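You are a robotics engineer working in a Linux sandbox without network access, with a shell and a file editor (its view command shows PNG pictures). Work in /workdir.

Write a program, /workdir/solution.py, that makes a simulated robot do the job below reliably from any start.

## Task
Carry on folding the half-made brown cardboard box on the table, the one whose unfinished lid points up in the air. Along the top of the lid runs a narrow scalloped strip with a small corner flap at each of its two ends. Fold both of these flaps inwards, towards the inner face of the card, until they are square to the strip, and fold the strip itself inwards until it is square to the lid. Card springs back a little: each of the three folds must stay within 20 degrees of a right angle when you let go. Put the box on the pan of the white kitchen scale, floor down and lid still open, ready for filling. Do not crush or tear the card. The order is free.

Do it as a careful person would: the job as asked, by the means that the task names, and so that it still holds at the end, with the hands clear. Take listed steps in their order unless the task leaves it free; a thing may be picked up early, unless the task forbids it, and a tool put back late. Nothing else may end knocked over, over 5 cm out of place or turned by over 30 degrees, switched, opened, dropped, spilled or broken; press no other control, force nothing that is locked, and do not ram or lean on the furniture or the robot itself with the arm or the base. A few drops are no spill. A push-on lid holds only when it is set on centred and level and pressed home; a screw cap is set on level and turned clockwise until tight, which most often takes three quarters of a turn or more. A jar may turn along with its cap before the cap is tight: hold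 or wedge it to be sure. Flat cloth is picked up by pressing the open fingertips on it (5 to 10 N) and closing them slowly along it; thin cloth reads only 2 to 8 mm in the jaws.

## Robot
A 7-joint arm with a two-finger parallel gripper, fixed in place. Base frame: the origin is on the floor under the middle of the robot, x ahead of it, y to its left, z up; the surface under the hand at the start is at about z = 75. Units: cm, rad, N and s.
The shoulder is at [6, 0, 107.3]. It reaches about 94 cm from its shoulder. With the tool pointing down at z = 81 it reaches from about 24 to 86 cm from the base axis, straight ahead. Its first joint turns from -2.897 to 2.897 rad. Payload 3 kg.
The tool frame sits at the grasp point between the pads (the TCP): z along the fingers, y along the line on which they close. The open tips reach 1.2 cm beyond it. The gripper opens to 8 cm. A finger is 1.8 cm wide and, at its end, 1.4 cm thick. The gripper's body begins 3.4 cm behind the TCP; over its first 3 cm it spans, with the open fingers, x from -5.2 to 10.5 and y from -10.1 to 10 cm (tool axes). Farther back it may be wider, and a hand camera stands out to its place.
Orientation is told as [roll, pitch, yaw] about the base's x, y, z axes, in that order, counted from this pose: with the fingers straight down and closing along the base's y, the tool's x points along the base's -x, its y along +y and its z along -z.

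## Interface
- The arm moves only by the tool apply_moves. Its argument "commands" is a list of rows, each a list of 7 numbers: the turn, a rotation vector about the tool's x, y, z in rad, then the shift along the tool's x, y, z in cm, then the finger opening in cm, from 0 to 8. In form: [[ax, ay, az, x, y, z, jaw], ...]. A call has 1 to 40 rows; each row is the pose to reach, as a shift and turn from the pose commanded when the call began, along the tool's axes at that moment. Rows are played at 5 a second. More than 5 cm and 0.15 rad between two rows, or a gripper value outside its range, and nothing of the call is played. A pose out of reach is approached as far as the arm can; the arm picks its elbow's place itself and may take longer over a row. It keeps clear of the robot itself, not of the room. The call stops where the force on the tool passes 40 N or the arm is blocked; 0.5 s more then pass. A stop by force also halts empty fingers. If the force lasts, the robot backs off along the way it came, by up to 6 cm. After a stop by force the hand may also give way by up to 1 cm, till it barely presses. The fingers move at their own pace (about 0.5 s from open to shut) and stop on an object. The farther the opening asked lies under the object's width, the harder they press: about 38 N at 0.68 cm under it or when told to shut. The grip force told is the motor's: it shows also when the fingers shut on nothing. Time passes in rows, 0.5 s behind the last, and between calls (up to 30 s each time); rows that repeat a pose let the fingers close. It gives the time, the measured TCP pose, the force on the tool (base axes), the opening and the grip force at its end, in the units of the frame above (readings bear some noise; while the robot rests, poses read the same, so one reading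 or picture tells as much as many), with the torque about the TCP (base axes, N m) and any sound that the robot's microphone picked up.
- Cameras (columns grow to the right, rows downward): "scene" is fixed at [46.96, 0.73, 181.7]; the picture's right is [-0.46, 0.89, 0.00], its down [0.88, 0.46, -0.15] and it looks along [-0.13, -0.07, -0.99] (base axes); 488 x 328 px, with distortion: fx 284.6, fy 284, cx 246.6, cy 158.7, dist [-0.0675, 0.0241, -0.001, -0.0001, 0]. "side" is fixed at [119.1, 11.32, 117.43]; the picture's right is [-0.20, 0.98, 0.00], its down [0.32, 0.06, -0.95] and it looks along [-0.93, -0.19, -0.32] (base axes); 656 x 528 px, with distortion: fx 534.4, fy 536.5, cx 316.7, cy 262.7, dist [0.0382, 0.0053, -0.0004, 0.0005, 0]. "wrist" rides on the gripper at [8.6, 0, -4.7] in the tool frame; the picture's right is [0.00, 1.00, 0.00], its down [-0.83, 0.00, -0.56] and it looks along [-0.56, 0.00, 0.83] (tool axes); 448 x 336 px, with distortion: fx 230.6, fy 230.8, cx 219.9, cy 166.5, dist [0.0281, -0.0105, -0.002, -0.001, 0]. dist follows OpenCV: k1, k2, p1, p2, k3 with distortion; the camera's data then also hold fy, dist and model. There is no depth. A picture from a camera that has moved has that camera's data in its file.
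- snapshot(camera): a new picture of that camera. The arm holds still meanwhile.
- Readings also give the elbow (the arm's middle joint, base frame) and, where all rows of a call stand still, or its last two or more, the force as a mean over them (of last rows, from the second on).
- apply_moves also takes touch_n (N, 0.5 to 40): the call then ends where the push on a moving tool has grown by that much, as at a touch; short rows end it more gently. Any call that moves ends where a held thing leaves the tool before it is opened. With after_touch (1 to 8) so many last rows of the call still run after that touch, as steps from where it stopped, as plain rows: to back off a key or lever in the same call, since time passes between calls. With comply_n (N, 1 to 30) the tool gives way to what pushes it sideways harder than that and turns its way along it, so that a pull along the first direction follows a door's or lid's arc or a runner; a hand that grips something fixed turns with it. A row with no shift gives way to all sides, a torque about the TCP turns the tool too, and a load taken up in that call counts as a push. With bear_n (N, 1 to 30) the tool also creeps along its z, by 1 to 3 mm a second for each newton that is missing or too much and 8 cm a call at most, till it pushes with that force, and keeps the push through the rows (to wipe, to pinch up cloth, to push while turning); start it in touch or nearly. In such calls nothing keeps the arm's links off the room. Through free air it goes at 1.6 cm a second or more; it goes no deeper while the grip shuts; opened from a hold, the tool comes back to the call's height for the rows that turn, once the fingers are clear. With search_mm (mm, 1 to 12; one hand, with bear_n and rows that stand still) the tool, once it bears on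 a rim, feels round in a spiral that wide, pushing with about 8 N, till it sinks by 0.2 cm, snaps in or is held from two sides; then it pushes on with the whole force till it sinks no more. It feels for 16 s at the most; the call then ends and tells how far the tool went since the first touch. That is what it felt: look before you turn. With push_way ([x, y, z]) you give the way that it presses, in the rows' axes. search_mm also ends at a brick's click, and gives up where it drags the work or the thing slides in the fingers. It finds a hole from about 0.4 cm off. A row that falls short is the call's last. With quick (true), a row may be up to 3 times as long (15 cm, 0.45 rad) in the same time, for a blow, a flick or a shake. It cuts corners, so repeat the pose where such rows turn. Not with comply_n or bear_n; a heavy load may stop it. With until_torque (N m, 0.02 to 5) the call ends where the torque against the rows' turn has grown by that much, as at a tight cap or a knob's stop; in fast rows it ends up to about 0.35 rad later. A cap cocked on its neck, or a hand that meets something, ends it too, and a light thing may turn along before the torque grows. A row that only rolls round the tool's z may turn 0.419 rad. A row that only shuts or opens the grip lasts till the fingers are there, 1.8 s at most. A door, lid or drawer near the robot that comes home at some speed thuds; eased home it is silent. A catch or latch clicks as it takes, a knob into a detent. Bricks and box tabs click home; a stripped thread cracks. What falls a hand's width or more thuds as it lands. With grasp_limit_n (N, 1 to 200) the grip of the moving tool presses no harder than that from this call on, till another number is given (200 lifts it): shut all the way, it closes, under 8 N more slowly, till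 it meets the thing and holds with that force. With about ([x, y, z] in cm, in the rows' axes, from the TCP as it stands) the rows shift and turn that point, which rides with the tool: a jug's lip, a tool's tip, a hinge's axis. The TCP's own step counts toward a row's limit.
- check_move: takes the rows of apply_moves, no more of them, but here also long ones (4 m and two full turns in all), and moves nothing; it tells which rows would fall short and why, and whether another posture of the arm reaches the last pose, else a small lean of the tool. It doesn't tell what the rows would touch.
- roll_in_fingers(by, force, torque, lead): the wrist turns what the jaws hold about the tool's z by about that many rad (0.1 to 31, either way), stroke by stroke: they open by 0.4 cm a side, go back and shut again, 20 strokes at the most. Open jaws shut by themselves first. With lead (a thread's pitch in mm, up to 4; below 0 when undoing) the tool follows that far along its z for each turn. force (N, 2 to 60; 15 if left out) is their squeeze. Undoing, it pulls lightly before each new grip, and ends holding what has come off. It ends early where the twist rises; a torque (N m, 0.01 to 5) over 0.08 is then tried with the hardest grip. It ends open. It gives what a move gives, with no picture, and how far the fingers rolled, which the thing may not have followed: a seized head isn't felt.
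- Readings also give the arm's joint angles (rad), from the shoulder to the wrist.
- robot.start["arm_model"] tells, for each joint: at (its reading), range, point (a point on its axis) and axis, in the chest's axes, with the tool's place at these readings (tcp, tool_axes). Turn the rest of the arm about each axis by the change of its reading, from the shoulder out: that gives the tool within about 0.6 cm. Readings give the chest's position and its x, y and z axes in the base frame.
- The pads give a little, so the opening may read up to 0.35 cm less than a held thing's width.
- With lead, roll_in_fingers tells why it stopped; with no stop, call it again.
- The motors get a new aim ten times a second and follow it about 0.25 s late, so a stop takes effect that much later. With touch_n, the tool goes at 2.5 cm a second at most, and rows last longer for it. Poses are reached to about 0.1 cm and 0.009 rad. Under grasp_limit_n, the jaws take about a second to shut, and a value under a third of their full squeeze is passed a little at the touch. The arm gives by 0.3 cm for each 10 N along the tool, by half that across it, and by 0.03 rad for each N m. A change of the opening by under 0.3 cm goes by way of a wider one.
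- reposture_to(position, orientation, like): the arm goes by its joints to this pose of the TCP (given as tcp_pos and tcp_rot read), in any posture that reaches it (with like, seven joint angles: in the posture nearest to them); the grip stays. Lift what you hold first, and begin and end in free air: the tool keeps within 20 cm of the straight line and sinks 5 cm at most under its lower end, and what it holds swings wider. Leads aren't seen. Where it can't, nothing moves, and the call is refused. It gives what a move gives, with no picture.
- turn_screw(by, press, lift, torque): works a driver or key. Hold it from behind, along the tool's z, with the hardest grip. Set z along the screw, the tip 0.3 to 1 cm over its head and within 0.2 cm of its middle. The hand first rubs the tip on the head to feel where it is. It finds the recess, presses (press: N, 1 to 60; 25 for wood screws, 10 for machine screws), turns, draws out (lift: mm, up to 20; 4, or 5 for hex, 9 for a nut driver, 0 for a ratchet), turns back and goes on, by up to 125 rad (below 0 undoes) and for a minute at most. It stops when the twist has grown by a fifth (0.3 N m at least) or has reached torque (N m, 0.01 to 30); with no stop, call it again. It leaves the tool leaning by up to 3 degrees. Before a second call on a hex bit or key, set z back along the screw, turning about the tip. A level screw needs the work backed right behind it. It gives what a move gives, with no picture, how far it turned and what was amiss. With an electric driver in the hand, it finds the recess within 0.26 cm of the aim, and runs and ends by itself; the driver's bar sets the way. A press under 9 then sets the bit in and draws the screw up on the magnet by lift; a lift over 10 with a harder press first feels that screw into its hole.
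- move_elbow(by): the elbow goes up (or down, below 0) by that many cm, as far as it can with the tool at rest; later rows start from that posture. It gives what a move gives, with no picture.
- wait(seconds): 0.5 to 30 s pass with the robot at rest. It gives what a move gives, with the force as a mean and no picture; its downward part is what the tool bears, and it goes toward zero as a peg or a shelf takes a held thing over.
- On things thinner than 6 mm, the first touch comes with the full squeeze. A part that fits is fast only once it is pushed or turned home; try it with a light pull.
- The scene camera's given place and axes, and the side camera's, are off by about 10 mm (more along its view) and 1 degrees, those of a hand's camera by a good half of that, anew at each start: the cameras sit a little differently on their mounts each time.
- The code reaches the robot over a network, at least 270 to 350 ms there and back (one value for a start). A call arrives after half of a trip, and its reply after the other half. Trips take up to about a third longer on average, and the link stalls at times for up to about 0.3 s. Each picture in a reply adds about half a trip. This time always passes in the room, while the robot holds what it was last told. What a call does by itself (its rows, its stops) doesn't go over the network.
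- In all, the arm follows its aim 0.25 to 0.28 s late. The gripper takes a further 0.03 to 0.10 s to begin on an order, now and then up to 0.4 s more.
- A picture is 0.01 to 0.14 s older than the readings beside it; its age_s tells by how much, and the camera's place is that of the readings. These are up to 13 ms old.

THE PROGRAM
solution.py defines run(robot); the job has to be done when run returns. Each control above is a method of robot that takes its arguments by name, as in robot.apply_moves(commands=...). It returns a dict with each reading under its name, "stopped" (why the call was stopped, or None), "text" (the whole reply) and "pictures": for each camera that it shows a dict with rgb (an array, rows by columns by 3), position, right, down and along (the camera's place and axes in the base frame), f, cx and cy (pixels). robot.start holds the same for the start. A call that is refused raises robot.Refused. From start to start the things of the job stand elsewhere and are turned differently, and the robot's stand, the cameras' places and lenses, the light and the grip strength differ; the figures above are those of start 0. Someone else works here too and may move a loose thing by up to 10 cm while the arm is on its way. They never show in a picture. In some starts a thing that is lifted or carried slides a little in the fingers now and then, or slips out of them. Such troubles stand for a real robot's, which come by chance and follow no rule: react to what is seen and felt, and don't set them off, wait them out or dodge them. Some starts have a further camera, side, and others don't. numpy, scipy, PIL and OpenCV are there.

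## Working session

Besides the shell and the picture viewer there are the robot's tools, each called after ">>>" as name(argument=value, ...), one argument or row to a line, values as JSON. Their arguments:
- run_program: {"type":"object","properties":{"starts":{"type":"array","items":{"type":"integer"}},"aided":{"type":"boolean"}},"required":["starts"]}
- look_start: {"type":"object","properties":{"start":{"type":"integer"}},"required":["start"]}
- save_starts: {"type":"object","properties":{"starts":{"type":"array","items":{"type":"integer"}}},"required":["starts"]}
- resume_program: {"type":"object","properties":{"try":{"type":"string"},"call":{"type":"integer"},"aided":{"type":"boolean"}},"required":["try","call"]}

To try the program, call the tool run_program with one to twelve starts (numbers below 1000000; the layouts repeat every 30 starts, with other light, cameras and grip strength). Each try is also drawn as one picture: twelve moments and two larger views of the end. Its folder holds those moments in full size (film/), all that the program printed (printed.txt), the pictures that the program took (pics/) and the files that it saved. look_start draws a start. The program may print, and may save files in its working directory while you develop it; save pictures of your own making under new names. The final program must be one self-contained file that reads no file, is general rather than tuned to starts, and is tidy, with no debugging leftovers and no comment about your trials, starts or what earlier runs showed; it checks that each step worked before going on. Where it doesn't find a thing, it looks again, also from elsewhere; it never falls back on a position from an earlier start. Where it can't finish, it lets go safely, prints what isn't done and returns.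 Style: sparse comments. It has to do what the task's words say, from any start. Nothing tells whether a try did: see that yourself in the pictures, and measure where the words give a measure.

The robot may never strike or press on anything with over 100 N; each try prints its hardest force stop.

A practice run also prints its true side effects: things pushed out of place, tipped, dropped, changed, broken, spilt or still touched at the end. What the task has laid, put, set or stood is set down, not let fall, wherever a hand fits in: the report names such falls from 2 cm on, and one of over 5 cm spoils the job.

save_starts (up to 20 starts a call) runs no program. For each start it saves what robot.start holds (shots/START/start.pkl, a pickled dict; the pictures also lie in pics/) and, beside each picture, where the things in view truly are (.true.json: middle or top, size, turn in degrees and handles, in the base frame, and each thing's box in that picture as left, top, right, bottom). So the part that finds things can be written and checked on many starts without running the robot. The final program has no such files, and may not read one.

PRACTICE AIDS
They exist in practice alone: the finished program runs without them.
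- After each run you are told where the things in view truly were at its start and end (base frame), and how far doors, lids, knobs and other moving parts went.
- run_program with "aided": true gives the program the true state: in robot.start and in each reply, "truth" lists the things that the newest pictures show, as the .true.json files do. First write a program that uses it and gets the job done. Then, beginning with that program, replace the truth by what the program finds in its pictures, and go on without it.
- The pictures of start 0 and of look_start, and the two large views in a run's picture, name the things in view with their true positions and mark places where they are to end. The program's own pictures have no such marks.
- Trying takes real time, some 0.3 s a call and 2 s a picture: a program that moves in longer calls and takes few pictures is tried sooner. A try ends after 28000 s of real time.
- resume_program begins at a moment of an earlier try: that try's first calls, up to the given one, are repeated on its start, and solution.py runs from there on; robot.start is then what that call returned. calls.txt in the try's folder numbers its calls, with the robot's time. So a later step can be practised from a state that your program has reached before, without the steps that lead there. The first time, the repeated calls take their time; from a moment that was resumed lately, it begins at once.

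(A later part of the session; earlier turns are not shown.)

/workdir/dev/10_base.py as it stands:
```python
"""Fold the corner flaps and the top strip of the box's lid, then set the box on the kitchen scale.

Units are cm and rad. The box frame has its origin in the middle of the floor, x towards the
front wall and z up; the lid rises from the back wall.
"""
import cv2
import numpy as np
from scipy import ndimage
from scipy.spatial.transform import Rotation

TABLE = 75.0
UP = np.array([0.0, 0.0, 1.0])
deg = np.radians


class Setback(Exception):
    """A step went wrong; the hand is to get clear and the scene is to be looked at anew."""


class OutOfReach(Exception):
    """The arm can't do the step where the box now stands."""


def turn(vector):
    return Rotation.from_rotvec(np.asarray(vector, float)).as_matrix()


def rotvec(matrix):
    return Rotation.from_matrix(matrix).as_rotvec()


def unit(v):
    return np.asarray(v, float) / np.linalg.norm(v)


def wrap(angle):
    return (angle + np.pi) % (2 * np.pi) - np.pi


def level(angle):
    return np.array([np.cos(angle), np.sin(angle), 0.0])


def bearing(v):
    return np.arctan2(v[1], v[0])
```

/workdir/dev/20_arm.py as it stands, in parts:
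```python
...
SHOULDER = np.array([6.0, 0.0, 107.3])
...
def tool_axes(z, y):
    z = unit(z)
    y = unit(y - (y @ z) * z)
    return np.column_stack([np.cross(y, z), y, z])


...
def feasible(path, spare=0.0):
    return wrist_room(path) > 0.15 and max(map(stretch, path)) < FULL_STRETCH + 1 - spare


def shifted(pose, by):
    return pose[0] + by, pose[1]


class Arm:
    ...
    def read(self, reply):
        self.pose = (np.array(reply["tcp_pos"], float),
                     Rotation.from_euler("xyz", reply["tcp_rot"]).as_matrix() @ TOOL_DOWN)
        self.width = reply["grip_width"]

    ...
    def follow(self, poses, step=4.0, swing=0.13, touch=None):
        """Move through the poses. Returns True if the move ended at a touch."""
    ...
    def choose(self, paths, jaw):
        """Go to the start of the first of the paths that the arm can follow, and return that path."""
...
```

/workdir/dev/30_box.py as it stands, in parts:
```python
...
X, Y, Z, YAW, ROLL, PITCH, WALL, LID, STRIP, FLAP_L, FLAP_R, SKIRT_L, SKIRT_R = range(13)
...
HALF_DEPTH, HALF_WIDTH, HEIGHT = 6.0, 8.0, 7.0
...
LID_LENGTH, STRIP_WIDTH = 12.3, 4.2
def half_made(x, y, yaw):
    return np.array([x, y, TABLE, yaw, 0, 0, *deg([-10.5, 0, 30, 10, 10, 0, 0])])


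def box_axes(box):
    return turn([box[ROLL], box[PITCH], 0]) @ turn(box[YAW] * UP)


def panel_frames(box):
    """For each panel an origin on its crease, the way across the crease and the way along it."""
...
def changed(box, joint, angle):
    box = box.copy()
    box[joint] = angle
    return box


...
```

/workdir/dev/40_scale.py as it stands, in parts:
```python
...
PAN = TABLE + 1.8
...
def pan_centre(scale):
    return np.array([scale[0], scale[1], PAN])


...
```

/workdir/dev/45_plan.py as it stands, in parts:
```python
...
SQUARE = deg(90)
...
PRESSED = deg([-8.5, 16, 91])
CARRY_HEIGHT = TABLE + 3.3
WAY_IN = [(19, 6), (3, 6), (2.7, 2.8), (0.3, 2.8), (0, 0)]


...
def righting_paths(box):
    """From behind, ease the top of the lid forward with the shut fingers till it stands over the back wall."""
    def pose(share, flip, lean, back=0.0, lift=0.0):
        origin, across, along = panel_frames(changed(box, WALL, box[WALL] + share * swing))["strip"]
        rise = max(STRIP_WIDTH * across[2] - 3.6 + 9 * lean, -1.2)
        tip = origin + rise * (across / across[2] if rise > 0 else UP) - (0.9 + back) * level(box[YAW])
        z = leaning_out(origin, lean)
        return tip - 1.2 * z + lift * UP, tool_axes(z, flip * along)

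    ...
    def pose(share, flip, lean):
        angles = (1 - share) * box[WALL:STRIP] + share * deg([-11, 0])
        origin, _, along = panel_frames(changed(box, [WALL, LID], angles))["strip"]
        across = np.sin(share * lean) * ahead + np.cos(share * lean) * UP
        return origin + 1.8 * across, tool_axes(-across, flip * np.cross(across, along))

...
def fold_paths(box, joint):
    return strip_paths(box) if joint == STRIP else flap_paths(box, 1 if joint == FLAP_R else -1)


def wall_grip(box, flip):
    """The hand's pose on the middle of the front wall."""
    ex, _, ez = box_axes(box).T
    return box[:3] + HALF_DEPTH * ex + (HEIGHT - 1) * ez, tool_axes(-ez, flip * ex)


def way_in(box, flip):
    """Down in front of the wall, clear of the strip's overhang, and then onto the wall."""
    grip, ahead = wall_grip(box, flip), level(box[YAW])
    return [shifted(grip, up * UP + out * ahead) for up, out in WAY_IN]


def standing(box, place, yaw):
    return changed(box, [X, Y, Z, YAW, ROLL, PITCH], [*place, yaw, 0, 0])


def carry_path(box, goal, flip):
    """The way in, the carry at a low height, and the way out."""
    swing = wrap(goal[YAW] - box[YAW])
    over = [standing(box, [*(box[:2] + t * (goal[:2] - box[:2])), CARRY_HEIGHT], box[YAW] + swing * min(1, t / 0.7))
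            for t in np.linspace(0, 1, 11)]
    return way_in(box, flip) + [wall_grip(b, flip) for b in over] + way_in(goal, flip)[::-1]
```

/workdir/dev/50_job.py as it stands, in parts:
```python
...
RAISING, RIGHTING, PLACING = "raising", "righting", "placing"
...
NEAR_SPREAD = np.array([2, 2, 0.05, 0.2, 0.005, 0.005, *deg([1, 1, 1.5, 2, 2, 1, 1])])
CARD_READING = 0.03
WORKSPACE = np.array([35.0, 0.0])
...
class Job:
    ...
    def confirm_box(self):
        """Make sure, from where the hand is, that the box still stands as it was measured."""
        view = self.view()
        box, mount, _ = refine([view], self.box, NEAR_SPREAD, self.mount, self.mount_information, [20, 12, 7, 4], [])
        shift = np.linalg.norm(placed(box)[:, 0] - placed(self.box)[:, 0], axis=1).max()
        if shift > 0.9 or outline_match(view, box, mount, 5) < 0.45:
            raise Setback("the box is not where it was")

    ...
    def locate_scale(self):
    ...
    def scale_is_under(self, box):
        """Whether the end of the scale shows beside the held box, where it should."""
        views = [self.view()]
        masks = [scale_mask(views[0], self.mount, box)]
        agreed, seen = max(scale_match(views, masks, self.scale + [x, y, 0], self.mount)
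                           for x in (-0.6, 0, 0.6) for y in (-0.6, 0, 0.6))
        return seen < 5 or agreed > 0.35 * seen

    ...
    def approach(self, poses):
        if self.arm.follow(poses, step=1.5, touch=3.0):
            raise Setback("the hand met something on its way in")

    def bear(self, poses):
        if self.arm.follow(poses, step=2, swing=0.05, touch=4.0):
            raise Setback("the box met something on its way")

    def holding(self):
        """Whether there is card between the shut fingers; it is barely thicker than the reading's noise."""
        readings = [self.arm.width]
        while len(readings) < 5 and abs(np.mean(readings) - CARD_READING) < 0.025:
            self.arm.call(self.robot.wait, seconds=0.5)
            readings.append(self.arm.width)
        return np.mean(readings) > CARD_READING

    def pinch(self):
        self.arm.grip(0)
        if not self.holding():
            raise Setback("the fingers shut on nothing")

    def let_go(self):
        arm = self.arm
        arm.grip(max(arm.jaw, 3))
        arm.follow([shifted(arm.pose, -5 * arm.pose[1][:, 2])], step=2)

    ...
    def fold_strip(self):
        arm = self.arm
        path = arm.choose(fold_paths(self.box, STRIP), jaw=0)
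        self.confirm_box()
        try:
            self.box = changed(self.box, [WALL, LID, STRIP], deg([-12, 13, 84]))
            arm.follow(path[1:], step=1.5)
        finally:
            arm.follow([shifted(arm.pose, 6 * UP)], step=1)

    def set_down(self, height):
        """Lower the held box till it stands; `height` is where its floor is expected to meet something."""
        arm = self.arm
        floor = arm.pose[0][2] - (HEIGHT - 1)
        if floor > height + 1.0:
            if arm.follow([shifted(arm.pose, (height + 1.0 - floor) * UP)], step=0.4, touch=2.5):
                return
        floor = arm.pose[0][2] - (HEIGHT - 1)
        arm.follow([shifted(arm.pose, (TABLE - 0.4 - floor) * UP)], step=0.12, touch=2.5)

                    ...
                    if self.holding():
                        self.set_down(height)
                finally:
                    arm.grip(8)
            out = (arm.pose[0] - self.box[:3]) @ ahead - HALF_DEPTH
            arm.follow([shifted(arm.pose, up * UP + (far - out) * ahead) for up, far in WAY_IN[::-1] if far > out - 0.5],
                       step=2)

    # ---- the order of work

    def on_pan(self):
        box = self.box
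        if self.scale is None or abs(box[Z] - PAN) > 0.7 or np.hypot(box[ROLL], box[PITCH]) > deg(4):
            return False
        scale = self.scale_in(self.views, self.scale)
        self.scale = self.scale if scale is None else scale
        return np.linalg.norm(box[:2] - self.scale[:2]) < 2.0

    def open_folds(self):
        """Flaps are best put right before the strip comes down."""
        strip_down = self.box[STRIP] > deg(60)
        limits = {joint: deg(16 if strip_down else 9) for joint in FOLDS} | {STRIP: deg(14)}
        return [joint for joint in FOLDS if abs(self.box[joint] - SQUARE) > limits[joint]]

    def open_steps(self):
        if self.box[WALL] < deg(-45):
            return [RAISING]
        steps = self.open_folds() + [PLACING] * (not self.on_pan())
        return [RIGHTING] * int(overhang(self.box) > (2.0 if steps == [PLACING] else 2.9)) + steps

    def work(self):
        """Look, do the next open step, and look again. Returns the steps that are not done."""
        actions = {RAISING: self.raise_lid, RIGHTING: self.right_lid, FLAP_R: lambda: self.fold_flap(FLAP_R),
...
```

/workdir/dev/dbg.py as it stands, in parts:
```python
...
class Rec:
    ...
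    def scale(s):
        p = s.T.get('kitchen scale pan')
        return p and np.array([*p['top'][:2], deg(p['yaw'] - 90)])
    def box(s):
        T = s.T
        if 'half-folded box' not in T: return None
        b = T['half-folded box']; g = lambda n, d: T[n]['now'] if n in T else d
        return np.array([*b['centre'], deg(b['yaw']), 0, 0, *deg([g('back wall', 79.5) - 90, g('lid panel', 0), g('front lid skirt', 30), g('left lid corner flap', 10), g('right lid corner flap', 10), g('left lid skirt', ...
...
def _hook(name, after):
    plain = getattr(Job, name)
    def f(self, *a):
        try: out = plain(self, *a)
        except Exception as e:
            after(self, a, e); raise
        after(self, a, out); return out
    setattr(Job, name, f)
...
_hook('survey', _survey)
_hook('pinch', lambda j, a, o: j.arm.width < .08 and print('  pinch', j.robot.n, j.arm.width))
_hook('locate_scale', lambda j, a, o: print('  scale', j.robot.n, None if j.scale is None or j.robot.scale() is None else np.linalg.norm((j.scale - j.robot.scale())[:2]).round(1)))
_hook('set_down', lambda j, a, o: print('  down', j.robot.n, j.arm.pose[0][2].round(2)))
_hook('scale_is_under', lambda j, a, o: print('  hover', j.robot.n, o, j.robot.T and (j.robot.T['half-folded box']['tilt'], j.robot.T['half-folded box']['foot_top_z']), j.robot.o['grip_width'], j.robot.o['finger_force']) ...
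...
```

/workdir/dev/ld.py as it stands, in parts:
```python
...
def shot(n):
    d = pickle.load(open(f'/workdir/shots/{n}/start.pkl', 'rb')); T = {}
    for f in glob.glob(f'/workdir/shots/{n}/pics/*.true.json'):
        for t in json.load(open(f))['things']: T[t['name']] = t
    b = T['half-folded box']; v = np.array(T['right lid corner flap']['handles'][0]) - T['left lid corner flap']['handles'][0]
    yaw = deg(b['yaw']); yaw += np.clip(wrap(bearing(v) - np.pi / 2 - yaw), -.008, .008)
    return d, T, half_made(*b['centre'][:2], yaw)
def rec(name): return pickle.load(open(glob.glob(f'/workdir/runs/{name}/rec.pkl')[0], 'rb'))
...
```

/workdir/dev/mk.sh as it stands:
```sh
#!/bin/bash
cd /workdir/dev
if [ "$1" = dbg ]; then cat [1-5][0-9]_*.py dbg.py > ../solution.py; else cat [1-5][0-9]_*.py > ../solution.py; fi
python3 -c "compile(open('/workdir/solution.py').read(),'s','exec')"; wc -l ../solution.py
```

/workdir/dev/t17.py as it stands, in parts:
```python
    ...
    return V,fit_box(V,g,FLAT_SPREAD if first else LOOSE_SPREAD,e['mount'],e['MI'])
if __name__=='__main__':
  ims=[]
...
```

>>> resume_program(
  try="060_start31",
  call=89,
  aided=true,
)

```text
start 31: the program ran to its end; ended at 243 s after 44 calls; force stops 0; side effects: harm booked: torn corners (half box: 0 to 2); the machine was left at fault (fault half box); picture: runs/066_start31/film.png
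truly, at the start (base frame, cm): right lid corner flap middle [61.2, 16.8, 95.9], turned to 10.0 degrees (shut 90.0, open 0.0); left lid corner flap middle [40.5, 17.3, 95.9], turned to 10.0 degrees (shut 90.0, open 0.0); front lid skirt middle [50.8, 17.4, 96.0], turned to 30.0 degrees (shut 90.0, open 0.0); half-folded box middle [50.6, 8.6, 75.0], turned -91.0 degrees; kitchen scale pan top [47.7, 54.8, 76.8], turned -45.0 degrees; lid left locking tongue middle [40.2, 18.1, 92.2], turned to -0.0 degrees (shut 11.0, open 0.0); left lid skirt middle [40.3, 17.2, 87.5], turned to -0.0 degrees (shut 90.0, open 0.0); lid panel middle [50.8, 17.0, 88.0], turned to -0.0 degrees (shut 90.0, open 0.0); lid right locking tongue middle [61.5, 17.6, 92.2], turned to -0.0 degrees (shut 11.0, open 0.0); right lid skirt middle [61.3, 16.7, 87.5], turned to -0.0 degrees (shut 90.0, open 0.0); back left locking tongue middle [42.7, 12.3, 79.4], turned to 0.0 degrees (shut 25.0, open 0.0); back left corner flap middle [43.0, 12.8, 78.8], turned to 93.0 degrees (shut 90.0, open 0.0); kitchen scale tare button middle [44.2, 43.6, 76.9], slid to -0.0 (shut 0.0, open 0.2); back wall middle [50.8, 15.3, 78.5], turned to 79.5 degrees (shut 90.0, open 0.0)
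truly, at the end (base frame, cm): right lid corner flap middle [59.3, 18.4, 86.0], turned to 89.6 degrees (shut 90.0, open 0.0); left lid corner flap middle [42.9, 17.5, 86.0], turned to 89.5 degrees (shut 90.0, open 0.0); front lid skirt middle [51.1, 19.0, 87.9], turned to 77.1 degrees (shut 90.0, open 0.0); half-folded box middle [51.8, 4.8, 75.0], turned -87.0 degrees; kitchen scale pan top [47.7, 54.8, 76.8], turned -45.0 degrees; front wall middle [52.2, -3.7, 77.4], turned to 43.0 degrees (shut 90.0, open 0.0); front left corner flap middle [44.3, -2.2, 79.6], turned to 89.4 degrees (shut 90.0, open 0.0); front right corner flap middle [60.0, -1.4, 79.6], turned to 89.5 degrees (shut 90.0, open 0.0); front left locking tongue middle [44.5, 0.9, 79.6], turned to 25.0 degrees (shut 25.0, open 0.0); front right locking tongue middle [59.4, 1.7, 79.6], turned to 25.0 degrees (shut 25.0, open 0.0); left wall middle [43.8, 4.4, 78.3], turned to 89.7 degrees (shut 90.0, open 0.0); right wall middle [59.8, 5.2, 78.3], turned to 89.8 degrees (shut 90.0, open 0.0); back left locking tongue middle [43.6, 7.9, 79.4], turned to -0.0 degrees (shut 25.0, open 0.0); back right locking tongue middle [59.6, 8.7, 79.4], turned to -0.0 degrees (shut 25.0, open 0.0); back wall middle [51.3, 14.3, 75.0], turned to -0.0 degrees (shut 90.0, open 0.0); back left corner flap middle [43.7, 13.7, 77.7], turned to 93.6 degrees (shut 90.0, open 0.0)
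truly, parts that move: right lid corner flap turns from 90 (shut) to 0 (open) degrees: 10 at the start, 10 to 90.2 on the way, 89.6 at the end; left lid corner flap turns from 90 (shut) to 0 (open) degrees: 10 at the start, 10 to 89.6 on the way, 89.5 at the end; front lid skirt turns from 90 (shut) to 0 (open) degrees: 30 at the start, 30 to 83.8 on the way, 77.1 at the end; lid left locking tongue turns from 11 (shut) to 0 (open) degrees: -0 at the start, -0 to -0 on the way, -0 at the end; left lid skirt turns from 90 (shut) to 0 (open) degrees: -0 at the start, -0 to -0 on the way, -0 at the end; lid panel turns from 90 (shut) to 0 (open) degrees: -0 at the start, -0 to 16.4 on the way, 8.4 at the end; lid right locking tongue turns from 11 (shut) to 0 (open) degrees: -0 at the start, -0 to -0 on the way, -0 at the end; right lid skirt turns from 90 (shut) to 0 (open) degrees: -0 at the start, -0 to -0 on the way, -0 at the end
pinch 0.4 14 2.7 top [-6.5 19.1] strip 83.2 tilt 0 [75.0, 75.1] [6.  0.1 5.4] 197.6 0.07 32.4
up top [ 0.1 19.7] strip 78.4 tilt 14 [77.6, 80.8] [7.2 0.1 3.8] 202.7 0.07 31.7
slack top [ 0.  20.4] strip 62.9 tilt 20 [75.0, 79.1] [ 7.3 -0.   5.9] 204.7 0.51 0.7
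shut top [ 0.  20.4] strip 63.1 tilt 20 [75.0, 79.2] [ 7.4 -0.   5.9] 206.4 0.02 23.0
  # moved 12 apply_moves t 208.3 [50.5  8.9 77.1 47.7 54.8 76.8] -> [50.5  6.8 77.  47.7 54.8 76.8] tcp [50.62, 1.52, 83.0]
open top [-1.2 20.7] strip 67.7 tilt 19 [75.0, 79.0] [ 5.3 -0.2  6. ] 208.3 5.95 0.0
pinch 0.4 14 2.7 top [-6.7 19.2] strip 69.8 tilt 0 [75.0, 75.2] [ 6.1 -0.5  6.2] 213.5 0.05 31.8
up top [ 0.1 19.8] strip 70.2 tilt 14 [77.8, 81.0] [ 7.4 -0.4  4.5] 218.6 0.05 31.4
slack top [-11.   18.6] strip 75.1 tilt 0 [75.0, 75.1] [ 2.5 -0.7  8.9] 220.7 0.54 0.1
shut top [-11.   18.6] strip 75.1 tilt 0 [75.0, 75.1] [ 2.5 -0.7  8.9] 222.3 0.0 23.6
open top [-11.3  18.6] strip 75.5 tilt 0 [75.0, 75.1] [ 1.7 -0.7  8.9] 224.2 6.0 0.2
  # moved 30 apply_moves t 229.7 [51.4  0.2 75.  47.7 54.8 76.8] -> [51.9  1.3 78.3 47.7 54.8 76.8] tcp [51.54, -5.8, 80.52]
pinch 0.4 0 2.7 top [-16.2  11.9] strip 77.3 tilt 0 [75.0, 75.1] [10.5 -0.8  5.5] 231.3 0.0 23.9
up top [-16.1  11.9] strip 77.1 tilt 0 [75.0, 75.1] [10.5 -0.9  8.3] 236.4 0.0 24.7
slack top [-16.1  11.9] strip 77.1 tilt 0 [75.0, 75.1] [10.5 -0.9  8.2] 238.4 0.41 0.0
shut top [-16.1  11.9] strip 77.1 tilt 0 [75.0, 75.1] [10.5 -0.9  8.2] 239.9 0.0 25.3
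open top [-16.1  11.9] strip 77.1 tilt 0 [75.0, 75.1] [10.5 -0.9  8.2] 241.8 6.01 0.1
```

```bash
cd /workdir/runs && grep -h "stopped" */printed.txt | cut -c1-200 | sed 's/[0-9.]\+/N/g' | sort | uniq -c | sort -rn | head; grep -l "left the\|leaves\|slipped" */printed.txt; for f in 046_start18 047_start26 047_start28 055_start18 055_start26 055_start28; do echo == $f; grep -A4 "scale" $f/printed.txt | cut -c1-170 | head -9; done; grep -h "pinch" 05[5-9]*/printed.txt 060*/printed.txt | tr '\n' ' ' | cut -c1-600
```

```text
      4   # stopped N t N stopped in row N: the held thing left the tool; the commanded pose is now the measured one w N
      2 Looking again, as a move was stopped: stopped in row N: the held thing left the tool; the commanded pose is now the measured oneN
      2   # stopped N t N stopped in row N: the force on the tool changed by as much as was asked; the commanded pose now lies on the row's line, as far along as the tool got w N
      1 {'stopped': None, 'text': 'would fall short: row N, N (row N: the arm is stretched; short by N cm and N rad; another posture of the arm reaches the last pose)', 'would fall short': 'row N, N (row
      1 {'stopped': None, 'text': 'every row is in reach', 'every row is in reach': '', 'pictures': {}}
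      1 stopped in row N: the force on the tool changed by as much as was asked; the commanded pose now lies on the row's line, as far along as the tool got
      1 ['stopped', 'text', 't', 'tcp_pos', 'tcp_rot', 'wrist_force', 'mean force', 'wrist_torque', 'grip_width', 'finger_force', 'joint angles', 'elbow', 'chest position', 'chest axes', 'truth', 'pictures']
      1 STOPPED stopped in row N: the force on the tool changed by as much as was asked; the commanded pose now lies on the row's line, as far along as the tool got
      1 Looking again, as a move was stopped: stopped in row N: the force on the tool passed its limit at N N (the readings are from after the stop); the commanded pose is now the measured oneN
      1 Looking again, as a move was stopped (stopped in row N: the held thing left the tool; the commanded pose is now the measured one)N
013_start12/printed.txt
035_start2/printed.txt
046_start18/printed.txt
053_start28/printed.txt
== 046_start18
  scale 81 0.3
  # stopped 91 t 218.6 stopped in row 10: the held thing left the tool; the commanded pose is now the measured one w 0.02
Looking again, as a move was stopped (stopped in row 10: the held thing left the tool; the commanded pose is now the measured one).
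S 104 -18 8 82 90 88 err 0.0 1 m 0.87
S 119 -8 9 83 87 88 err 0.1 4 m 0.84
  scale 125 0.2
  hover 136 True (1, [78.1, 78.4])
  down 138 82.65
S 147 -10 10 81 89 88 err 0.1 1 m 0.93
== 047_start26
  scale 77 0.1
  hover 89 True (1, [76.8, 77.1])
  down 94 84.08
S 103 -19 7 80 89 89 err 0.0 1 m 0.87
S 118 -9 13 79 90 89 err 0.1 1 m 0.84
Done: the three folds are square and the box stands on the scale.
== 047_start28
  scale 98 0.2
  hover 110 True (0, [78.4, 78.6])
  down 112 82.74
S 127 -95 -8 77 90 89 err 0.1 2 m 0.75
  # moved 136 apply_moves t 339.5 [46.3 61.3 84.2 36.9 51.1 76.8] -> [42.5 57.5 81.7 36.9 51.1 76.8] tcp [37.53, 51.89, 99.0]
== 055_start18
  scale 77 0.4
  hover 88 True (1, [78.2, 78.6]) 0.09 25.7
  down 90 82.71
S 99 -12 14 82 90 89 err 0.1 1 m 0.92
Done: the three folds are square and the box stands on the scale.
== 055_start26
  scale 78 0.1
  pinch 86 0.07
  hover 90 True (1, [78.2, 78.4]) 0.07 25.6
  down 92 82.72
S 101 -12 15 82 92 88 err 0.0 2 m 0.88
Done: the three folds are square and the box stands on the scale.
== 055_start28
  scale 77 0.2
  pinch 90 0.05
  hover 93 True (1, [78.4, 78.7]) 0.05 41.2
  down 99 82.69
S 108 -9 14 81 89 89 err 0.1 1 m 0.91
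Done: the three folds are square and the box stands on the scale.
  pinch 46 0.07   pinch 32 0.05   pinch 91 0.06   pinch 46 0.07   pinch 86 0.07   pinch 28 0.06   pinch 46 0.06   pinch 90 0.05   pinch 47 0.06   pinch 91 0.03   pinch 119 0.07   pinch 50 0.05   pinch 154 0.05   pinch 188 0.03   pinch 32 0.03   pinch 67 0.06   pinch 110 0.05   pinch 32 0.05   pinch 50 0.06   pinch 90 0.07   pinch 28 0.06   pinch 46 0.06   pinch 85 0.06   pinch 38 0.03   pinch 55 0.06 
```

```bash
cd /workdir/dev && cp -r /workdir/dev/[1-5][0-9]_*.py old/ && python3 - <<'E'
s=open('45_plan.py').read()
s=s.replace('''CARRY_HEIGHT = TABLE + 3.3
WAY_IN = [(19, 6), (3, 6), (2.7, 2.8), (0.3, 2.8), (0, 0)]
''','''FOLDED = deg([-12, 13, 84])
GRIP_HEIGHT, HAND_HALF = HEIGHT - 1, 10.1
CARRY_HEIGHT, CARRY_TILT = TABLE + 3.0, deg(13)
''')
a=s.index('def wall_grip')
s=s[:a]+'''def wall_grip(box, flip):
    """The hand's pose on the middle of the front wall."""
    ex, _, ez = box_axes(box).T
    return box[:3] + HALF_DEPTH * ex + GRIP_HEIGHT * ez, tool_axes(-ez, flip * ex)


def way_in(box, flip):
    """Down in front of the wall, clear of the strip's overhang, and then onto the wall."""
    grip, ahead = wall_grip(box, flip), level(box[YAW])
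    origin, across, _ = panel_frames(box)["strip"]
    far = max((origin + STRIP_WIDTH * across - grip[0]) @ ahead + HAND_HALF + 2.8, 0)
    near = min(far, 2.8)
    return [shifted(grip, up * UP + out * ahead) for up, out in ((19, far), (3, far), (2.7, near), (0.3, near), (0, 0))]


def standing(box, place, yaw, tilt=0.0):
    """The box at that place, tipped forward on its front edge by `tilt`."""
    ahead = level(yaw)
    centre = place + HALF_DEPTH * ((1 - np.cos(tilt)) * ahead + np.sin(tilt) * UP)
    return changed(box, [X, Y, Z, YAW, ROLL, PITCH], [*centre, yaw, *(tilt * np.cross(UP, ahead))[:2]])


class Carry:
    """The way to the scale. The box goes tipped forward, so that a jolt does not throw its lid back.

    `first` is the share of the swing that is done on the spot, to bring the front wall nearer.
    """

    def __init__(self, box, goal, flip, swing, first):
        def held(way, height, turned, tilt):
            place = [*(box[:2] + way * (goal[:2] - box[:2])), height]
            return wall_grip(standing(box, np.array(place), box[YAW] + turned * swing, tilt), flip)

        self.flip, self.entry = flip, way_in(box, flip)
        self.arrival = standing(box, np.array([*goal[:2], CARRY_HEIGHT]), goal[YAW], CARRY_TILT)
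        self.lift = [held(0, box[Z] + 0.2, turned, 0) for turned in np.linspace(0, first, 1 + int(16 * first * abs(swing)))]
        self.lift += [held(0, box[Z] + 0.2, first, tilt) for tilt in np.linspace(0, CARRY_TILT, 8)[1:]]
        self.across = [held(way, CARRY_HEIGHT, min(1, first + way / 0.7 * (1 - first)), CARRY_TILT)
                       for way in np.linspace(0, 1, 15)]
        self.path = self.entry + self.lift + self.across + way_in(goal, flip)[::-1]


def carries(box, scale, folds):
    """Ways to stand the box square on the scale, best first: the folds should stay in reach there."""
    options = []
    for quarter in range(4):
        goal = standing(box, pan_centre(scale), scale[2] + quarter * SQUARE)
        far_folds = sum(not any(feasible(path, 1.5) for path in fold_paths(goal, joint)) for joint in folds)
        short = wrap(goal[YAW] - box[YAW])
        for swing, flip, first in product((short, short - np.copysign(2 * np.pi, short)), (-1, 1), (0, 0.5)):
            if abs(swing) < 4.4:
                # With flip 1 a knob on the arm's wrist points at the strip.
                cost = 10 * far_folds + 3 * (flip == 1) + quarter % 2 + abs(swing) / np.pi + 4 * first
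                options.append((cost, Carry(box, goal, flip, swing, first)))
    return [carry for _, carry in sorted(options, key=lambda option: option[0])]
'''
open('45_plan.py','w').write(s)

s=open('10_base.py').read()
s=s.replace('import cv2\n','from itertools import product\n\nimport cv2\n')
open('10_base.py','w').write(s)

s=open('50_job.py').read()
s=s.replace('CARD_READING = 0.03','CARD_READING = 0.015')
a=s.index('    def holding(self)'); b=s.index('    def let_go')
s=s[:a]+'''    def pinch(self):
        self.arm.grip(0)
        if self.arm.width < CARD_READING:
            raise Setback("the fingers shut on nothing")

'''+s[b:]
s=s.replace('deg([-12, 13, 84]))\n            arm.follow(path[1:], step=1.5)','FOLDED)\n            arm.follow(path[1:], step=1.5)')
a=s.index('    def set_down'); b=s.index('    # ---- the order of work')
s=s[:a]+'''    def held_edge(self):
        """The middle of the box's lower front edge, as the hand holds it."""
        return self.arm.pose[0] + GRIP_HEIGHT * self.arm.pose[1][:, 2]

    def lower(self, height):
        """Lower the held box till it touches; `height` is where it is expected to."""
        arm = self.arm
        for end, step in ((height + 1.0, 0.4), (TABLE - 0.4, 0.12)):
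            drop = self.held_edge()[2] - end
            if drop > 0 and arm.follow([shifted(arm.pose, -drop * UP)], step=step, touch=2.5):
                return

    def set_down(self, height, flip):
        """Set the box on its front edge, ease it level and let go."""
        arm = self.arm
        ahead = level(bearing(flip * arm.pose[1][:, 1]))
        self.box = standing(self.box, np.array([*(self.held_edge() - HALF_DEPTH * ahead)[:2], height]), bearing(ahead))
        try:
            if arm.width > CARD_READING:
                self.lower(height)
            place = self.held_edge() - HALF_DEPTH * ahead + 0.2 * UP
            tilts = np.linspace(np.arcsin(-arm.pose[1][:, 2] @ ahead), 0, 10)
            arm.follow([wall_grip(standing(self.box, place, bearing(ahead), tilt), flip) for tilt in tilts], touch=5.0)
        finally:
            arm.grip(8)

    def place(self):
        arm = self.arm
        self.locate_scale()
        options = carries(self.box, self.scale, {STRIP, *self.open_folds()})
        path = arm.choose([carry.path for carry in options], jaw=8)
        carry = next(carry for carry in options if carry.path is path)
        self.confirm_box()
        height = self.box[Z]
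        try:
            self.approach(carry.entry[1:2])
            self.confirm_box()
            self.approach(carry.entry[2:])
            self.pinch()
            arm.follow(carry.lift + carry.across[:1], step=0.5)
            self.bear(carry.across[1:])
            if not self.scale_is_under(carry.arrival):
                self.bear(carry.across[::-1])
                raise Setback("the scale is not where it was")
            height = PAN
        finally:
            if arm.jaw == 0:
                self.set_down(height, carry.flip)
            ahead = level(self.box[YAW])
            out = (arm.pose[0] - self.box[:3]) @ ahead - HALF_DEPTH
            arm.follow([shifted(arm.pose, up * UP + (far - out) * ahead) for up, far in WAY_OUT if far > out - 0.5], step=2)

'''+s[b:]
open('50_job.py','w').write(s)
E
grep -n "WAY_OUT\|WAY_IN\|holding" *.py | grep -v "^t[0-9]\|^exp\|^mkexp"
```

```text
50_job.py:242:            arm.follow([shifted(arm.pose, up * UP + (far - out) * ahead) for up, far in WAY_OUT if far > out - 0.5], step=2)
```

```bash
cd /workdir/dev && python3 - <<'E'
s=open('45_plan.py').read()
a=s.index('def way_in'); b=s.index('def standing')
s=s[:a]+'''def way_in(box, flip, spare=0.0, least=(0.0, 0.0)):
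    """Down in front of the wall, clear of the strip's overhang, and then onto the wall."""
    grip, ahead = wall_grip(box, flip), level(box[YAW])
    origin, across, _ = panel_frames(box)["strip"]
    far = (origin + STRIP_WIDTH * across - grip[0]) @ ahead + HAND_HALF + 2.8 + spare
    steps = np.maximum([(19, far), (3, far), (2.7, min(far, 2.8)), (0.3, min(far, 2.8)), (0, 0)], least)
    return [shifted(grip, up * UP + out * ahead) for up, out in steps]


def way_out(box, flip, hand):
    """The way in backwards, from where the hand is; the lid may have come forward meanwhile."""
    offset = hand - wall_grip(box, flip)[0]
    return way_in(box, flip, 2.0, (offset[2], offset @ level(box[YAW])))[::-1]


'''+s[b:]
s=s.replace("way_in(goal, flip)[::-1]","way_out(goal, flip, wall_grip(goal, flip)[0])")
open('45_plan.py','w').write(s)
s=open('50_job.py').read()
a=s.index("            ahead = level(self.box[YAW])\n            out ="); b=s.index("\n    # ---- the order of work")
s=s[:a]+"            arm.follow(way_out(self.box, carry.flip, arm.pose[0]), step=2)\n"+s[b:]
s=s.replace('''        steps = self.open_folds() + [PLACING] * (not self.on_pan())
''','''        steps = self.open_folds() + [PLACING] * (not self.on_pan())
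        folded = changed(self.box, [WALL, LID, STRIP], FOLDED)
        if not any(feasible(way_in(folded, flip), 1.0) for flip in (1, -1)):
            steps.sort(key=lambda step: step == STRIP)  # The folded strip would bar the way to the front wall.
''')
open('50_job.py','w').write(s)
s=open('dbg.py').read()
s=s.replace("_hook('set_down', lambda j, a, o: print('  down', j.robot.n, j.arm.pose[0][2].round(2)))","_hook('set_down', lambda j, a, o: print('  down', j.robot.n, j.arm.pose[0][2].round(2), 'flip', a[1], o))")
s=s.replace("_hook('pinch', lambda j, a, o: j.arm.width < .08 and print(","_hook('pinch', lambda j, a, o: j.arm.width < .03 and print(")
open('dbg.py','w').write(s)
E
cat > t23.py <<'E'
exec(open('ld.py').read())
import time
def plan(b,s):
    """returns description"""
    up=changed(b,[WALL,LID],deg([-5,2])); folded=changed(b,[WALL,LID,STRIP,FLAP_L,FLAP_R],[*FOLDED,SQUARE,SQUARE])
    ok=[any(feasible(q) for q in fold_paths(up,j)) for j in (FLAP_R,FLAP_L,STRIP)]
    early=not any(feasible(way_in(folded,f),1.0) for f in (1,-1)) or not all(ok)
    folds={STRIP}|{j for j,o in zip((FLAP_R,FLAP_L),ok) if not o}
    bb=up if early else folded
    cs=[c for c in carries(bb,s,folds) if feasible(c.path)]
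    if not cs: return early,None
    c=cs[0]; g=standing(bb,pan_centre(s),c.arrival[YAW])
    sw=np.degrees(np.unwrap([bearing(p[1][:,1]) for p in c.path])); 
    return early,(len(cs),c.flip,round(np.degrees(wrap(c.arrival[YAW]-s[2]))),round(sw[-1]-sw[0]),len(c.lift)>8,all(any(feasible(q) for q in fold_paths(g,j)) for j in folds))
if __name__=='__main__':
  for n in range(30):
    d,T,b=shot(n); p=T.get('kitchen scale pan'); s=np.array([*p['top'][:2],deg(p['yaw']-90)])
    t=time.time(); print(n,plan(b,s),round(time.time()-t,1))
E
python3 t23.py
```

```text
0 (False, (8, -1, -180, 50, False, True)) 0.6
1 (False, (12, -1, 0, -44, False, True)) 0.6
2 (False, (10, -1, -90, 14, False, True)) 0.6
3 (False, (14, -1, 0, 18, False, True)) 0.6
4 (False, (16, -1, -180, -51, False, True)) 0.6
5 (False, (14, -1, -180, -94, False, True)) 0.6
6 (True, (2, -1, -90, 161, True, True)) 0.6
7 (False, (6, -1, 0, -140, False, True)) 0.6
8 (False, (14, -1, -180, 0, False, True)) 0.7
9 (False, (16, -1, 0, -19, False, True)) 0.7
10 (False, (12, -1, -180, -16, False, True)) 0.5
11 (False, (14, -1, -180, -82, False, True)) 0.5
12 (False, (14, -1, -180, -65, False, True)) 0.6
13 (False, (12, -1, -180, 28, False, True)) 0.6
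14 (False, (14, -1, -180, -83, False, True)) 0.6
15 (False, (10, -1, 0, -187, False, True)) 0.6
16 (False, (12, -1, 0, -58, False, True)) 0.9
17 (False, (14, -1, -180, 21, False, True)) 0.8
18 (False, (14, -1, -180, 8, False, True)) 0.6
19 (False, (14, -1, -180, -10, False, True)) 0.6
20 (False, (10, -1, 0, -165, False, True)) 0.6
21 (False, (16, -1, 0, -59, False, True)) 0.7
22 (False, (16, -1, -180, -62, False, True)) 0.7
23 (False, (8, -1, 0, -71, False, True)) 0.9
24 (False, (4, -1, 90, -21, False, True)) 0.9
25 (False, (6, -1, 90, 55, False, True)) 1.0
26 (False, (10, -1, -90, 8, False, True)) 0.9
27 (False, (8, 1, 0, 69, False, True)) 0.7
28 (False, (14, -1, -180, 7, False, True)) 0.9
29 (False, (6, -1, 0, -161, False, True)) 1.0
```

```bash
cd /workdir/dev && cat > t24.py <<'E'
__name__='x'; exec(open('t23.py').read())
from multiprocessing import Pool
def one(k):
    g=np.random.default_rng(k); r=g.uniform(34,76); w=g.uniform(-.9,.9); b=half_made(*(SHOULDER+r*level(w))[:2],g.uniform(-np.pi,np.pi))
    rs=g.uniform(52,82); ws=w+g.uniform(.3,1.0); s=np.array([*(SHOULDER+rs*level(ws))[:2],ws+np.pi+g.uniform(-.4,.4)])
    return round(r),round(np.degrees(wrap(b[YAW]-w))),round(rs),plan(b,s),any(feasible(q) for q in righting_paths(b))
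res=[one(k) for k in range(250)]
for x in res:
    if x[3][1] is None or not x[3][1][-1] or not x[4]: print(x)
print(sum(x[3][1] is not None and x[3][1][1]==1 for x in res), sum(x[3][0] for x in res))
E
python3 t24.py; ./mk.sh dbg
```

```text
(55, -175, 80, (False, (4, -1, 0, 21, False, False)), True)
(74, 170, 54, (False, (14, -1, 0, 46, False, True)), False)
(74, 148, 56, (False, (8, 1, 0, 53, False, True)), False)
(48, 161, 80, (False, (4, 1, 0, 17, False, False)), True)
(74, -162, 77, (False, (10, -1, 0, 27, False, True)), False)
(39, -9, 81, (False, (8, -1, 0, -131, False, False)), True)
(67, -17, 81, (False, (4, -1, 0, -129, False, False)), True)
(48, -112, 82, (False, (4, -1, 0, -14, False, False)), True)
(74, -159, 62, (False, (12, -1, -180, 191, False, True)), False)
(73, -174, 71, (False, (8, -1, 0, 46, False, True)), False)
(50, -87, 81, (False, (4, -1, 0, -48, False, False)), True)
(73, -164, 53, (False, (12, -1, -180, 167, False, True)), False)
(76, -138, 81, (True, (6, 1, -90, -78, False, False)), False)
(75, -19, 65, (True, None), True)
(62, 14, 81, (False, (4, -1, 0, -158, False, False)), True)
(74, 170, 61, (False, (14, -1, 0, 24, False, True)), False)
(55, -2, 81, (False, (4, -1, 0, -133, False, False)), True)
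(41, 126, 81, (False, (2, 1, 0, 96, False, False)), True)
(34, 158, 81, (False, (4, 1, 0, 26, False, False)), True)
(75, 15, 75, (True, None), True)
(57, 167, 82, (False, (8, -1, 0, 25, False, False)), True)
(58, -8, 80, (False, (4, -1, 0, -116, False, False)), True)
(35, 94, 81, (False, (7, -1, 0, -207, False, False)), True)
(76, 19, 69, (True, None), True)
(73, -145, 78, (False, (6, -1, 0, 18, False, True)), False)
(75, 5, 70, (True, None), True)
(67, 82, 81, (False, (5, -1, 0, -216, True, False)), True)
(72, -168, 78, (False, (8, -1, 0, 32, False, True)), False)
(74, 26, 54, (True, None), True)
(75, -174, 64, (False, (11, -1, 0, 43, False, True)), False)
(76, -8, 70, (True, None), True)
(63, 134, 82, (False, (4, 1, 0, 87, False, False)), True)
(71, 176, 80, (False, (6, 1, -90, -43, False, True)), False)
(34, 147, 82, (False, (4, 1, 0, 85, False, False)), True)
38 19
1215 ../solution.py
```

>>> run_program(
  starts=[31,36],
  aided=true,
)

```text
start 31: the program ran to its end; ended at 279 s after 115 calls; force stops 0; side effects: none; picture: runs/067_start31/film.png
truly, at the start (base frame, cm): right lid corner flap middle [61.2, 16.8, 95.9], turned to 10.0 degrees (shut 90.0, open 0.0); left lid corner flap middle [40.5, 17.3, 95.9], turned to 10.0 degrees (shut 90.0, open 0.0); front lid skirt middle [50.8, 17.4, 96.0], turned to 30.0 degrees (shut 90.0, open 0.0); half-folded box middle [50.6, 8.6, 75.0], turned -91.0 degrees; kitchen scale pan top [47.7, 54.8, 76.8], turned -45.0 degrees; lid left locking tongue middle [40.2, 18.1, 92.2], turned to -0.0 degrees (shut 11.0, open 0.0); left lid skirt middle [40.3, 17.2, 87.5], turned to -0.0 degrees (shut 90.0, open 0.0); lid panel middle [50.8, 17.0, 88.0], turned to -0.0 degrees (shut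 90.0, open 0.0); lid right locking tongue middle [61.5, 17.6, 92.2], turned to -0.0 degrees (shut 11.0, open 0.0); right lid skirt middle [61.3, 16.7, 87.5], turned to -0.0 degrees (shut 90.0, open 0.0); back left locking tongue middle [42.7, 12.3, 79.4], turned to 0.0 degrees (shut 25.0, open 0.0); back left corner flap middle [43.0, 12.8, 78.8], turned to 93.0 degrees (shut 90.0, open 0.0); kitchen scale tare button middle [44.2, 43.6, 76.9], slid to -0.0 (shut 0.0, open 0.2); back wall middle [50.8, 15.3, 78.5], turned to 79.5 degrees (shut 90.0, open 0.0)
truly, at the end (base frame, cm): right lid corner flap middle [56.2, 52.2, 93.6], turned to 90.4 degrees (shut 90.0, open 0.0); left lid corner flap middle [44.5, 63.6, 93.6], turned to 90.3 degrees (shut 90.0, open 0.0); front lid skirt middle [50.3, 57.9, 95.8], turned to 83.8 degrees (shut 90.0, open 0.0); half-folded box middle [47.7, 55.2, 76.8], turned -134.0 degrees; kitchen scale pan top [47.7, 54.8, 76.8], turned -45.0 degrees; lid left locking tongue middle [44.4, 67.0, 94.0], turned to 0.0 degrees (shut 11.0, open 0.0); lid panel middle [52.4, 60.0, 89.8], turned to 19.8 degrees (shut 90.0, open 0.0); lid right locking tongue middle [59.6, 52.1, 94.0], turned to 0.0 degrees (shut 11.0, open 0.0); left lid skirt middle [44.9, 67.4, 89.3], turned to 0.1 degrees (shut 90.0, open 0.0); right lid skirt middle [60.0, 52.7, 89.3], turned to 0.1 degrees (shut 90.0, open 0.0); front left locking tongue middle [39.9, 57.9, 81.4], turned to 25.0 degrees (shut 25.0, open 0.0); front left corner flap middle [40.0, 58.4, 80.3], turned to 90.0 degrees (shut 90.0, open 0.0); front wall middle [43.5, 50.9, 80.3], turned to 90.0 degrees (shut 90.0, open 0.0); back left locking tongue middle [44.4, 63.3, 81.2], turned to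 -0.0 degrees (shut 25.0, open 0.0); left wall middle [42.0, 60.7, 80.1], turned to 90.0 degrees (shut 90.0, open 0.0); front right locking tongue middle [50.6, 47.5, 81.4], turned to 25.0 degrees (shut 25.0, open 0.0)
truly, parts that move: right lid corner flap turns from 90 (shut) to 0 (open) degrees: 10 at the start, 9.9 to 91.8 on the way, 90.4 at the end; left lid corner flap turns from 90 (shut) to 0 (open) degrees: 10 at the start, 10 to 91.1 on the way, 90.3 at the end; front lid skirt turns from 90 (shut) to 0 (open) degrees: 30 at the start, 27.7 to 91.3 on the way, 83.8 at the end; lid left locking tongue turns from 11 (shut) to 0 (open) degrees: -0 at the start, -0 to -0 on the way, 0 at the end; left lid skirt turns from 90 (shut) to 0 (open) degrees: -0 at the start, -0 to 0.2 on the way, 0.1 at the end; lid panel turns from 90 (shut) to 0 (open) degrees: -0 at the start, -0 to 25.6 on the way, 19.8 at the end; lid right locking tongue turns from 11 (shut) to 0 (open) degrees: -0 at the start, -0 to -0 on the way, 0 at the end; right lid skirt turns from 90 (shut) to 0 (open) degrees: -0 at the start, -0 to 0.2 on the way, 0.1 at the end
S 6 -10 0 29 10 9 err 0.2 1 m 0.85
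S 21 -6 2 31 9 10 err 0.2 1 m 0.81
S 39 -6 1 29 10 90 err 0.2 2 m 0.84
S 57 -6 1 29 91 90 err 0.2 2 m 0.88
S 71 -11 13 83 91 90 err 0.2 1 m 0.83
  scale 77 0.3
  hover 89 True (13, [78.4, 81.3]) 0.06 25.6
  down 93 82.77 flip -1 None
S 101 -6 11 72 90 90 err 0.1 1 m 0.81
S 115 -13 20 83 89 90 err 0.1 1 m 0.85
Done: the three folds are square and the box stands on the scale.

start 36: the program ran to its end; ended at 508 s after 209 calls; force stops 0; side effects: none; picture: runs/067_start36/film.png
truly, at the start (base frame, cm): right lid corner flap middle [42.5, 60.6, 95.9], turned to 10.0 degrees (shut 90.0, open 0.0); left lid corner flap middle [49.1, 41.0, 95.9], turned to 10.0 degrees (shut 90.0, open 0.0); front lid skirt middle [45.5, 50.7, 96.0], turned to 30.0 degrees (shut 90.0, open 0.0); half-folded box middle [53.8, 53.5, 75.0], turned 19.0 degrees; kitchen scale pan top [25.0, 74.7, 76.8], turned 0.0 degrees
truly, at the end (base frame, cm): right lid corner flap middle [28.6, 66.5, 93.7], turned to 89.8 degrees (shut 90.0, open 0.0); left lid corner flap middle [27.8, 82.8, 93.7], turned to 90.2 degrees (shut 90.0, open 0.0); front lid skirt middle [28.2, 74.7, 95.8], turned to 83.6 degrees (shut 90.0, open 0.0); half-folded box middle [24.7, 74.5, 76.8], turned -177.0 degrees; kitchen scale pan top [25.0, 74.7, 76.8], turned 0.0 degrees; lid right locking tongue middle [31.1, 64.2, 94.1], turned to 0.0 degrees (shut 11.0, open 0.0); right lid skirt middle [31.8, 64.3, 89.3], turned to 0.1 degrees (shut 90.0, open 0.0); lid panel middle [31.2, 74.8, 89.8], turned to 18.8 degrees (shut 90.0, open 0.0); lid left locking tongue middle [30.1, 85.4, 94.1], turned to 0.0 degrees (shut 11.0, open 0.0); front right locking tongue middle [21.6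, 66.9, 81.4], turned to 25.0 degrees (shut 25.0, open 0.0); left lid skirt middle [30.7, 85.3, 89.3], turned to 0.1 degrees (shut 90.0, open 0.0); front right corner flap middle [22.0, 66.5, 80.3], turned to 90.0 degrees (shut 90.0, open 0.0); right wall middle [25.1, 66.5, 80.1], turned to 90.0 degrees (shut 90.0, open 0.0); back right corner flap middle [29.1, 67.0, 80.6], turned to 93.0 degrees (shut 90.0, open 0.0); front wall middle [18.7, 74.2, 80.3], turned to 90.0 degrees (shut 90.0, open 0.0); front left locking tongue middle [20.8, 81.8, 81.4], turned to 25.0 degrees (shut 25.0, open 0.0)
truly, parts that move: right lid corner flap turns from 90 (shut) to 0 (open) degrees: 10 at the start, 9.7 to 89.8 on the way, 89.8 at the end; left lid corner flap turns from 90 (shut) to 0 (open) degrees: 10 at the start, 10 to 90.2 on the way, 90.2 at the end; front lid skirt turns from 90 (shut) to 0 (open) degrees: 30 at the start, 28.5 to 90.7 on the way, 83.6 at the end; lid left locking tongue turns from 11 (shut) to 0 (open) degrees: -0 at the start, -0 to -0 on the way, 0 at the end; lid right locking tongue turns from 11 (shut) to 0 (open) degrees: -0 at the start, -0 to -0 on the way, 0 at the end; lid panel turns from 90 (shut) to 0 (open) degrees: -0 at the start, -0 to 23.9 on the way, 18.8 at the end; left lid skirt turns from 90 (shut) to 0 (open) degrees: -0 at the start, -0 to 0.1 on the way, 0.1 at the end; right lid skirt turns from 90 (shut) to 0 (open) degrees: -0 at the start, -0 to 0.1 on the way, 0.1 at the end
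S 6 -10 -1 29 10 9 err 0.1 1 m 0.82
S 21 -4 2 30 10 11 err 0.2 1 m 0.88
S 27 -4 3 30 11 12 err 0.2 2 m 0.88
S 45 -11 1 29 90 10 err 0.2 0 m 0.84
S 60 -5 4 28 89 12 err 0.2 2 m 0.88
  scale 66 0.1
  hover 77 True (13, [78.2, 81.0]) 0.06 33.1
  down 81 82.81 flip -1 None
S 89 -11 2 45 89 11 err 0.1 1 m 0.81
S 104 -12 5 47 90 10 err 0.1 1 m 0.78
S 122 -13 5 40 88 89 err 0.1 2 m 0.79
S 137 -15 9 47 88 88 err 0.1 2 m 0.81
S 152 -15 9 47 88 88 err 0.1 2 m 0.82
S 166 -11 17 83 89 89 err 0.1 2 m 0.80
  scale 172 0.4
  hover 183 True (13, [77.9, 80.8]) 0.07 34.1
  down 187 83.12 flip -1 None
S 195 -6 11 72 89 89 err 0.1 1 m 0.88
S 209 -11 18 83 90 89 err 0.1 1 m 0.86
Done: the three folds are square and the box stands on the scale.
```

```bash
cd /workdir/dev && python3 - <<'E'
exec(open('ld.py').read())
for name,lo in (('067_start31',70),('067_start36',58)):
    r=rec(name); last=None
    for e in r['log']:
        if e['n']>=lo and e['box'] is not None and (e['tag']!=last or 'confirm' in e['tag']):
            print(e['n'],e['tag'][:32],e['box'][:3],np.degrees(e['box'][[3,6,7,8]]).round())
        last=e['tag']
E
ls ../runs/067_start36/film
```

```text
73 look_round<locate_scale<f [50.6  9.2 75. ] [-90. -11.  13.  84.]
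82 confirm_box<place<work [50.6  9.2 75. ] [-90. -11.  13.  84.]
84 confirm_box<place<work [50.6  9.2 75. ] [-90. -11.  13.  84.]
89 scale_is_under<f<place [47.5 55.  79.8] [-134.   -2.   13.   82.]
97 look_round<survey<f [47.7 55.1 76.8] [-134.   -3.   11.   73.]
105 confirm_box<fold_strip<work [47.7 55.1 76.8] [-134.   -5.   11.   73.]
111 look_round<survey<f [47.7 55.2 76.8] [-134.  -12.   20.   84.]
62 look_round<locate_scale<f [54.1 53.6 75. ] [19. -6.  6. 29.]
70 confirm_box<place<work [54.1 53.6 75. ] [19. -6.  6. 29.]
72 confirm_box<place<work [54.1 53.6 75. ] [19. -6.  6. 29.]
77 scale_is_under<f<place [24.8 74.6 79.6] [-179.   -4.    6.   45.]
85 look_round<survey<f [24.9 74.6 76.8] [-179.  -10.    1.   45.]
93 confirm_box<right_lid<work [24.9 74.6 76.8] [-179.  -10.    1.   45.]
100 look_round<survey<f [24.9 74.6 76.8] [-179.  -11.    5.   48.]
108 confirm_box<fold_flap<<lambda> [24.9 74.6 76.8] [-179.  -11.    5.   48.]
110 confirm_box<fold_flap<<lambda> [24.9 74.6 76.8] [-179.  -11.    5.   48.]
118 look_round<survey<f [26.  74.8 76.8] [-180.  -13.    5.   40.]
126 confirm_box<right_lid<work [26.  74.8 76.8] [-180.  -13.    5.   40.]
133 look_round<survey<f [26.  74.8 76.8] [-180.  -14.    8.   48.]
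141 confirm_box<right_lid<work [26.  74.8 76.8] [-180.  -14.    8.   48.]
148 look_round<survey<f [26.  74.8 76.8] [-180.  -15.    9.   48.]
156 confirm_box<fold_strip<work [26.  74.8 76.8] [-180.  -15.    9.   48.]
162 look_round<survey<f [26.4 74.7 76.8] [-180.  -11.   17.   84.]
168 look_round<locate_scale<f [26.4 74.7 76.8] [-180.  -11.   17.   84.]
176 confirm_box<place<work [26.4 74.7 76.8] [-180.  -11.   17.   84.]
178 confirm_box<place<work [26.4 74.7 76.8] [-180.  -11.   17.   84.]
183 scale_is_under<f<place [24.6 74.5 79.4] [-177.   -4.   17.   82.]
191 look_round<survey<f [24.6 74.5 76.8] [-177.   -6.   12.   73.]
199 confirm_box<fold_strip<work [24.6 74.5 76.8] [-177.   -6.   12.   73.]
205 look_round<survey<f [24.7 74.5 76.8] [-177.  -11.   19.   84.]
00_0s.png
01_35s.png
02_56s.png
03_88s.png
04_111s.png
05_146s.png
06_175s.png
07_224s.png
08_266s.png
09_347s.png
10_408s.png
11_508s.png
```

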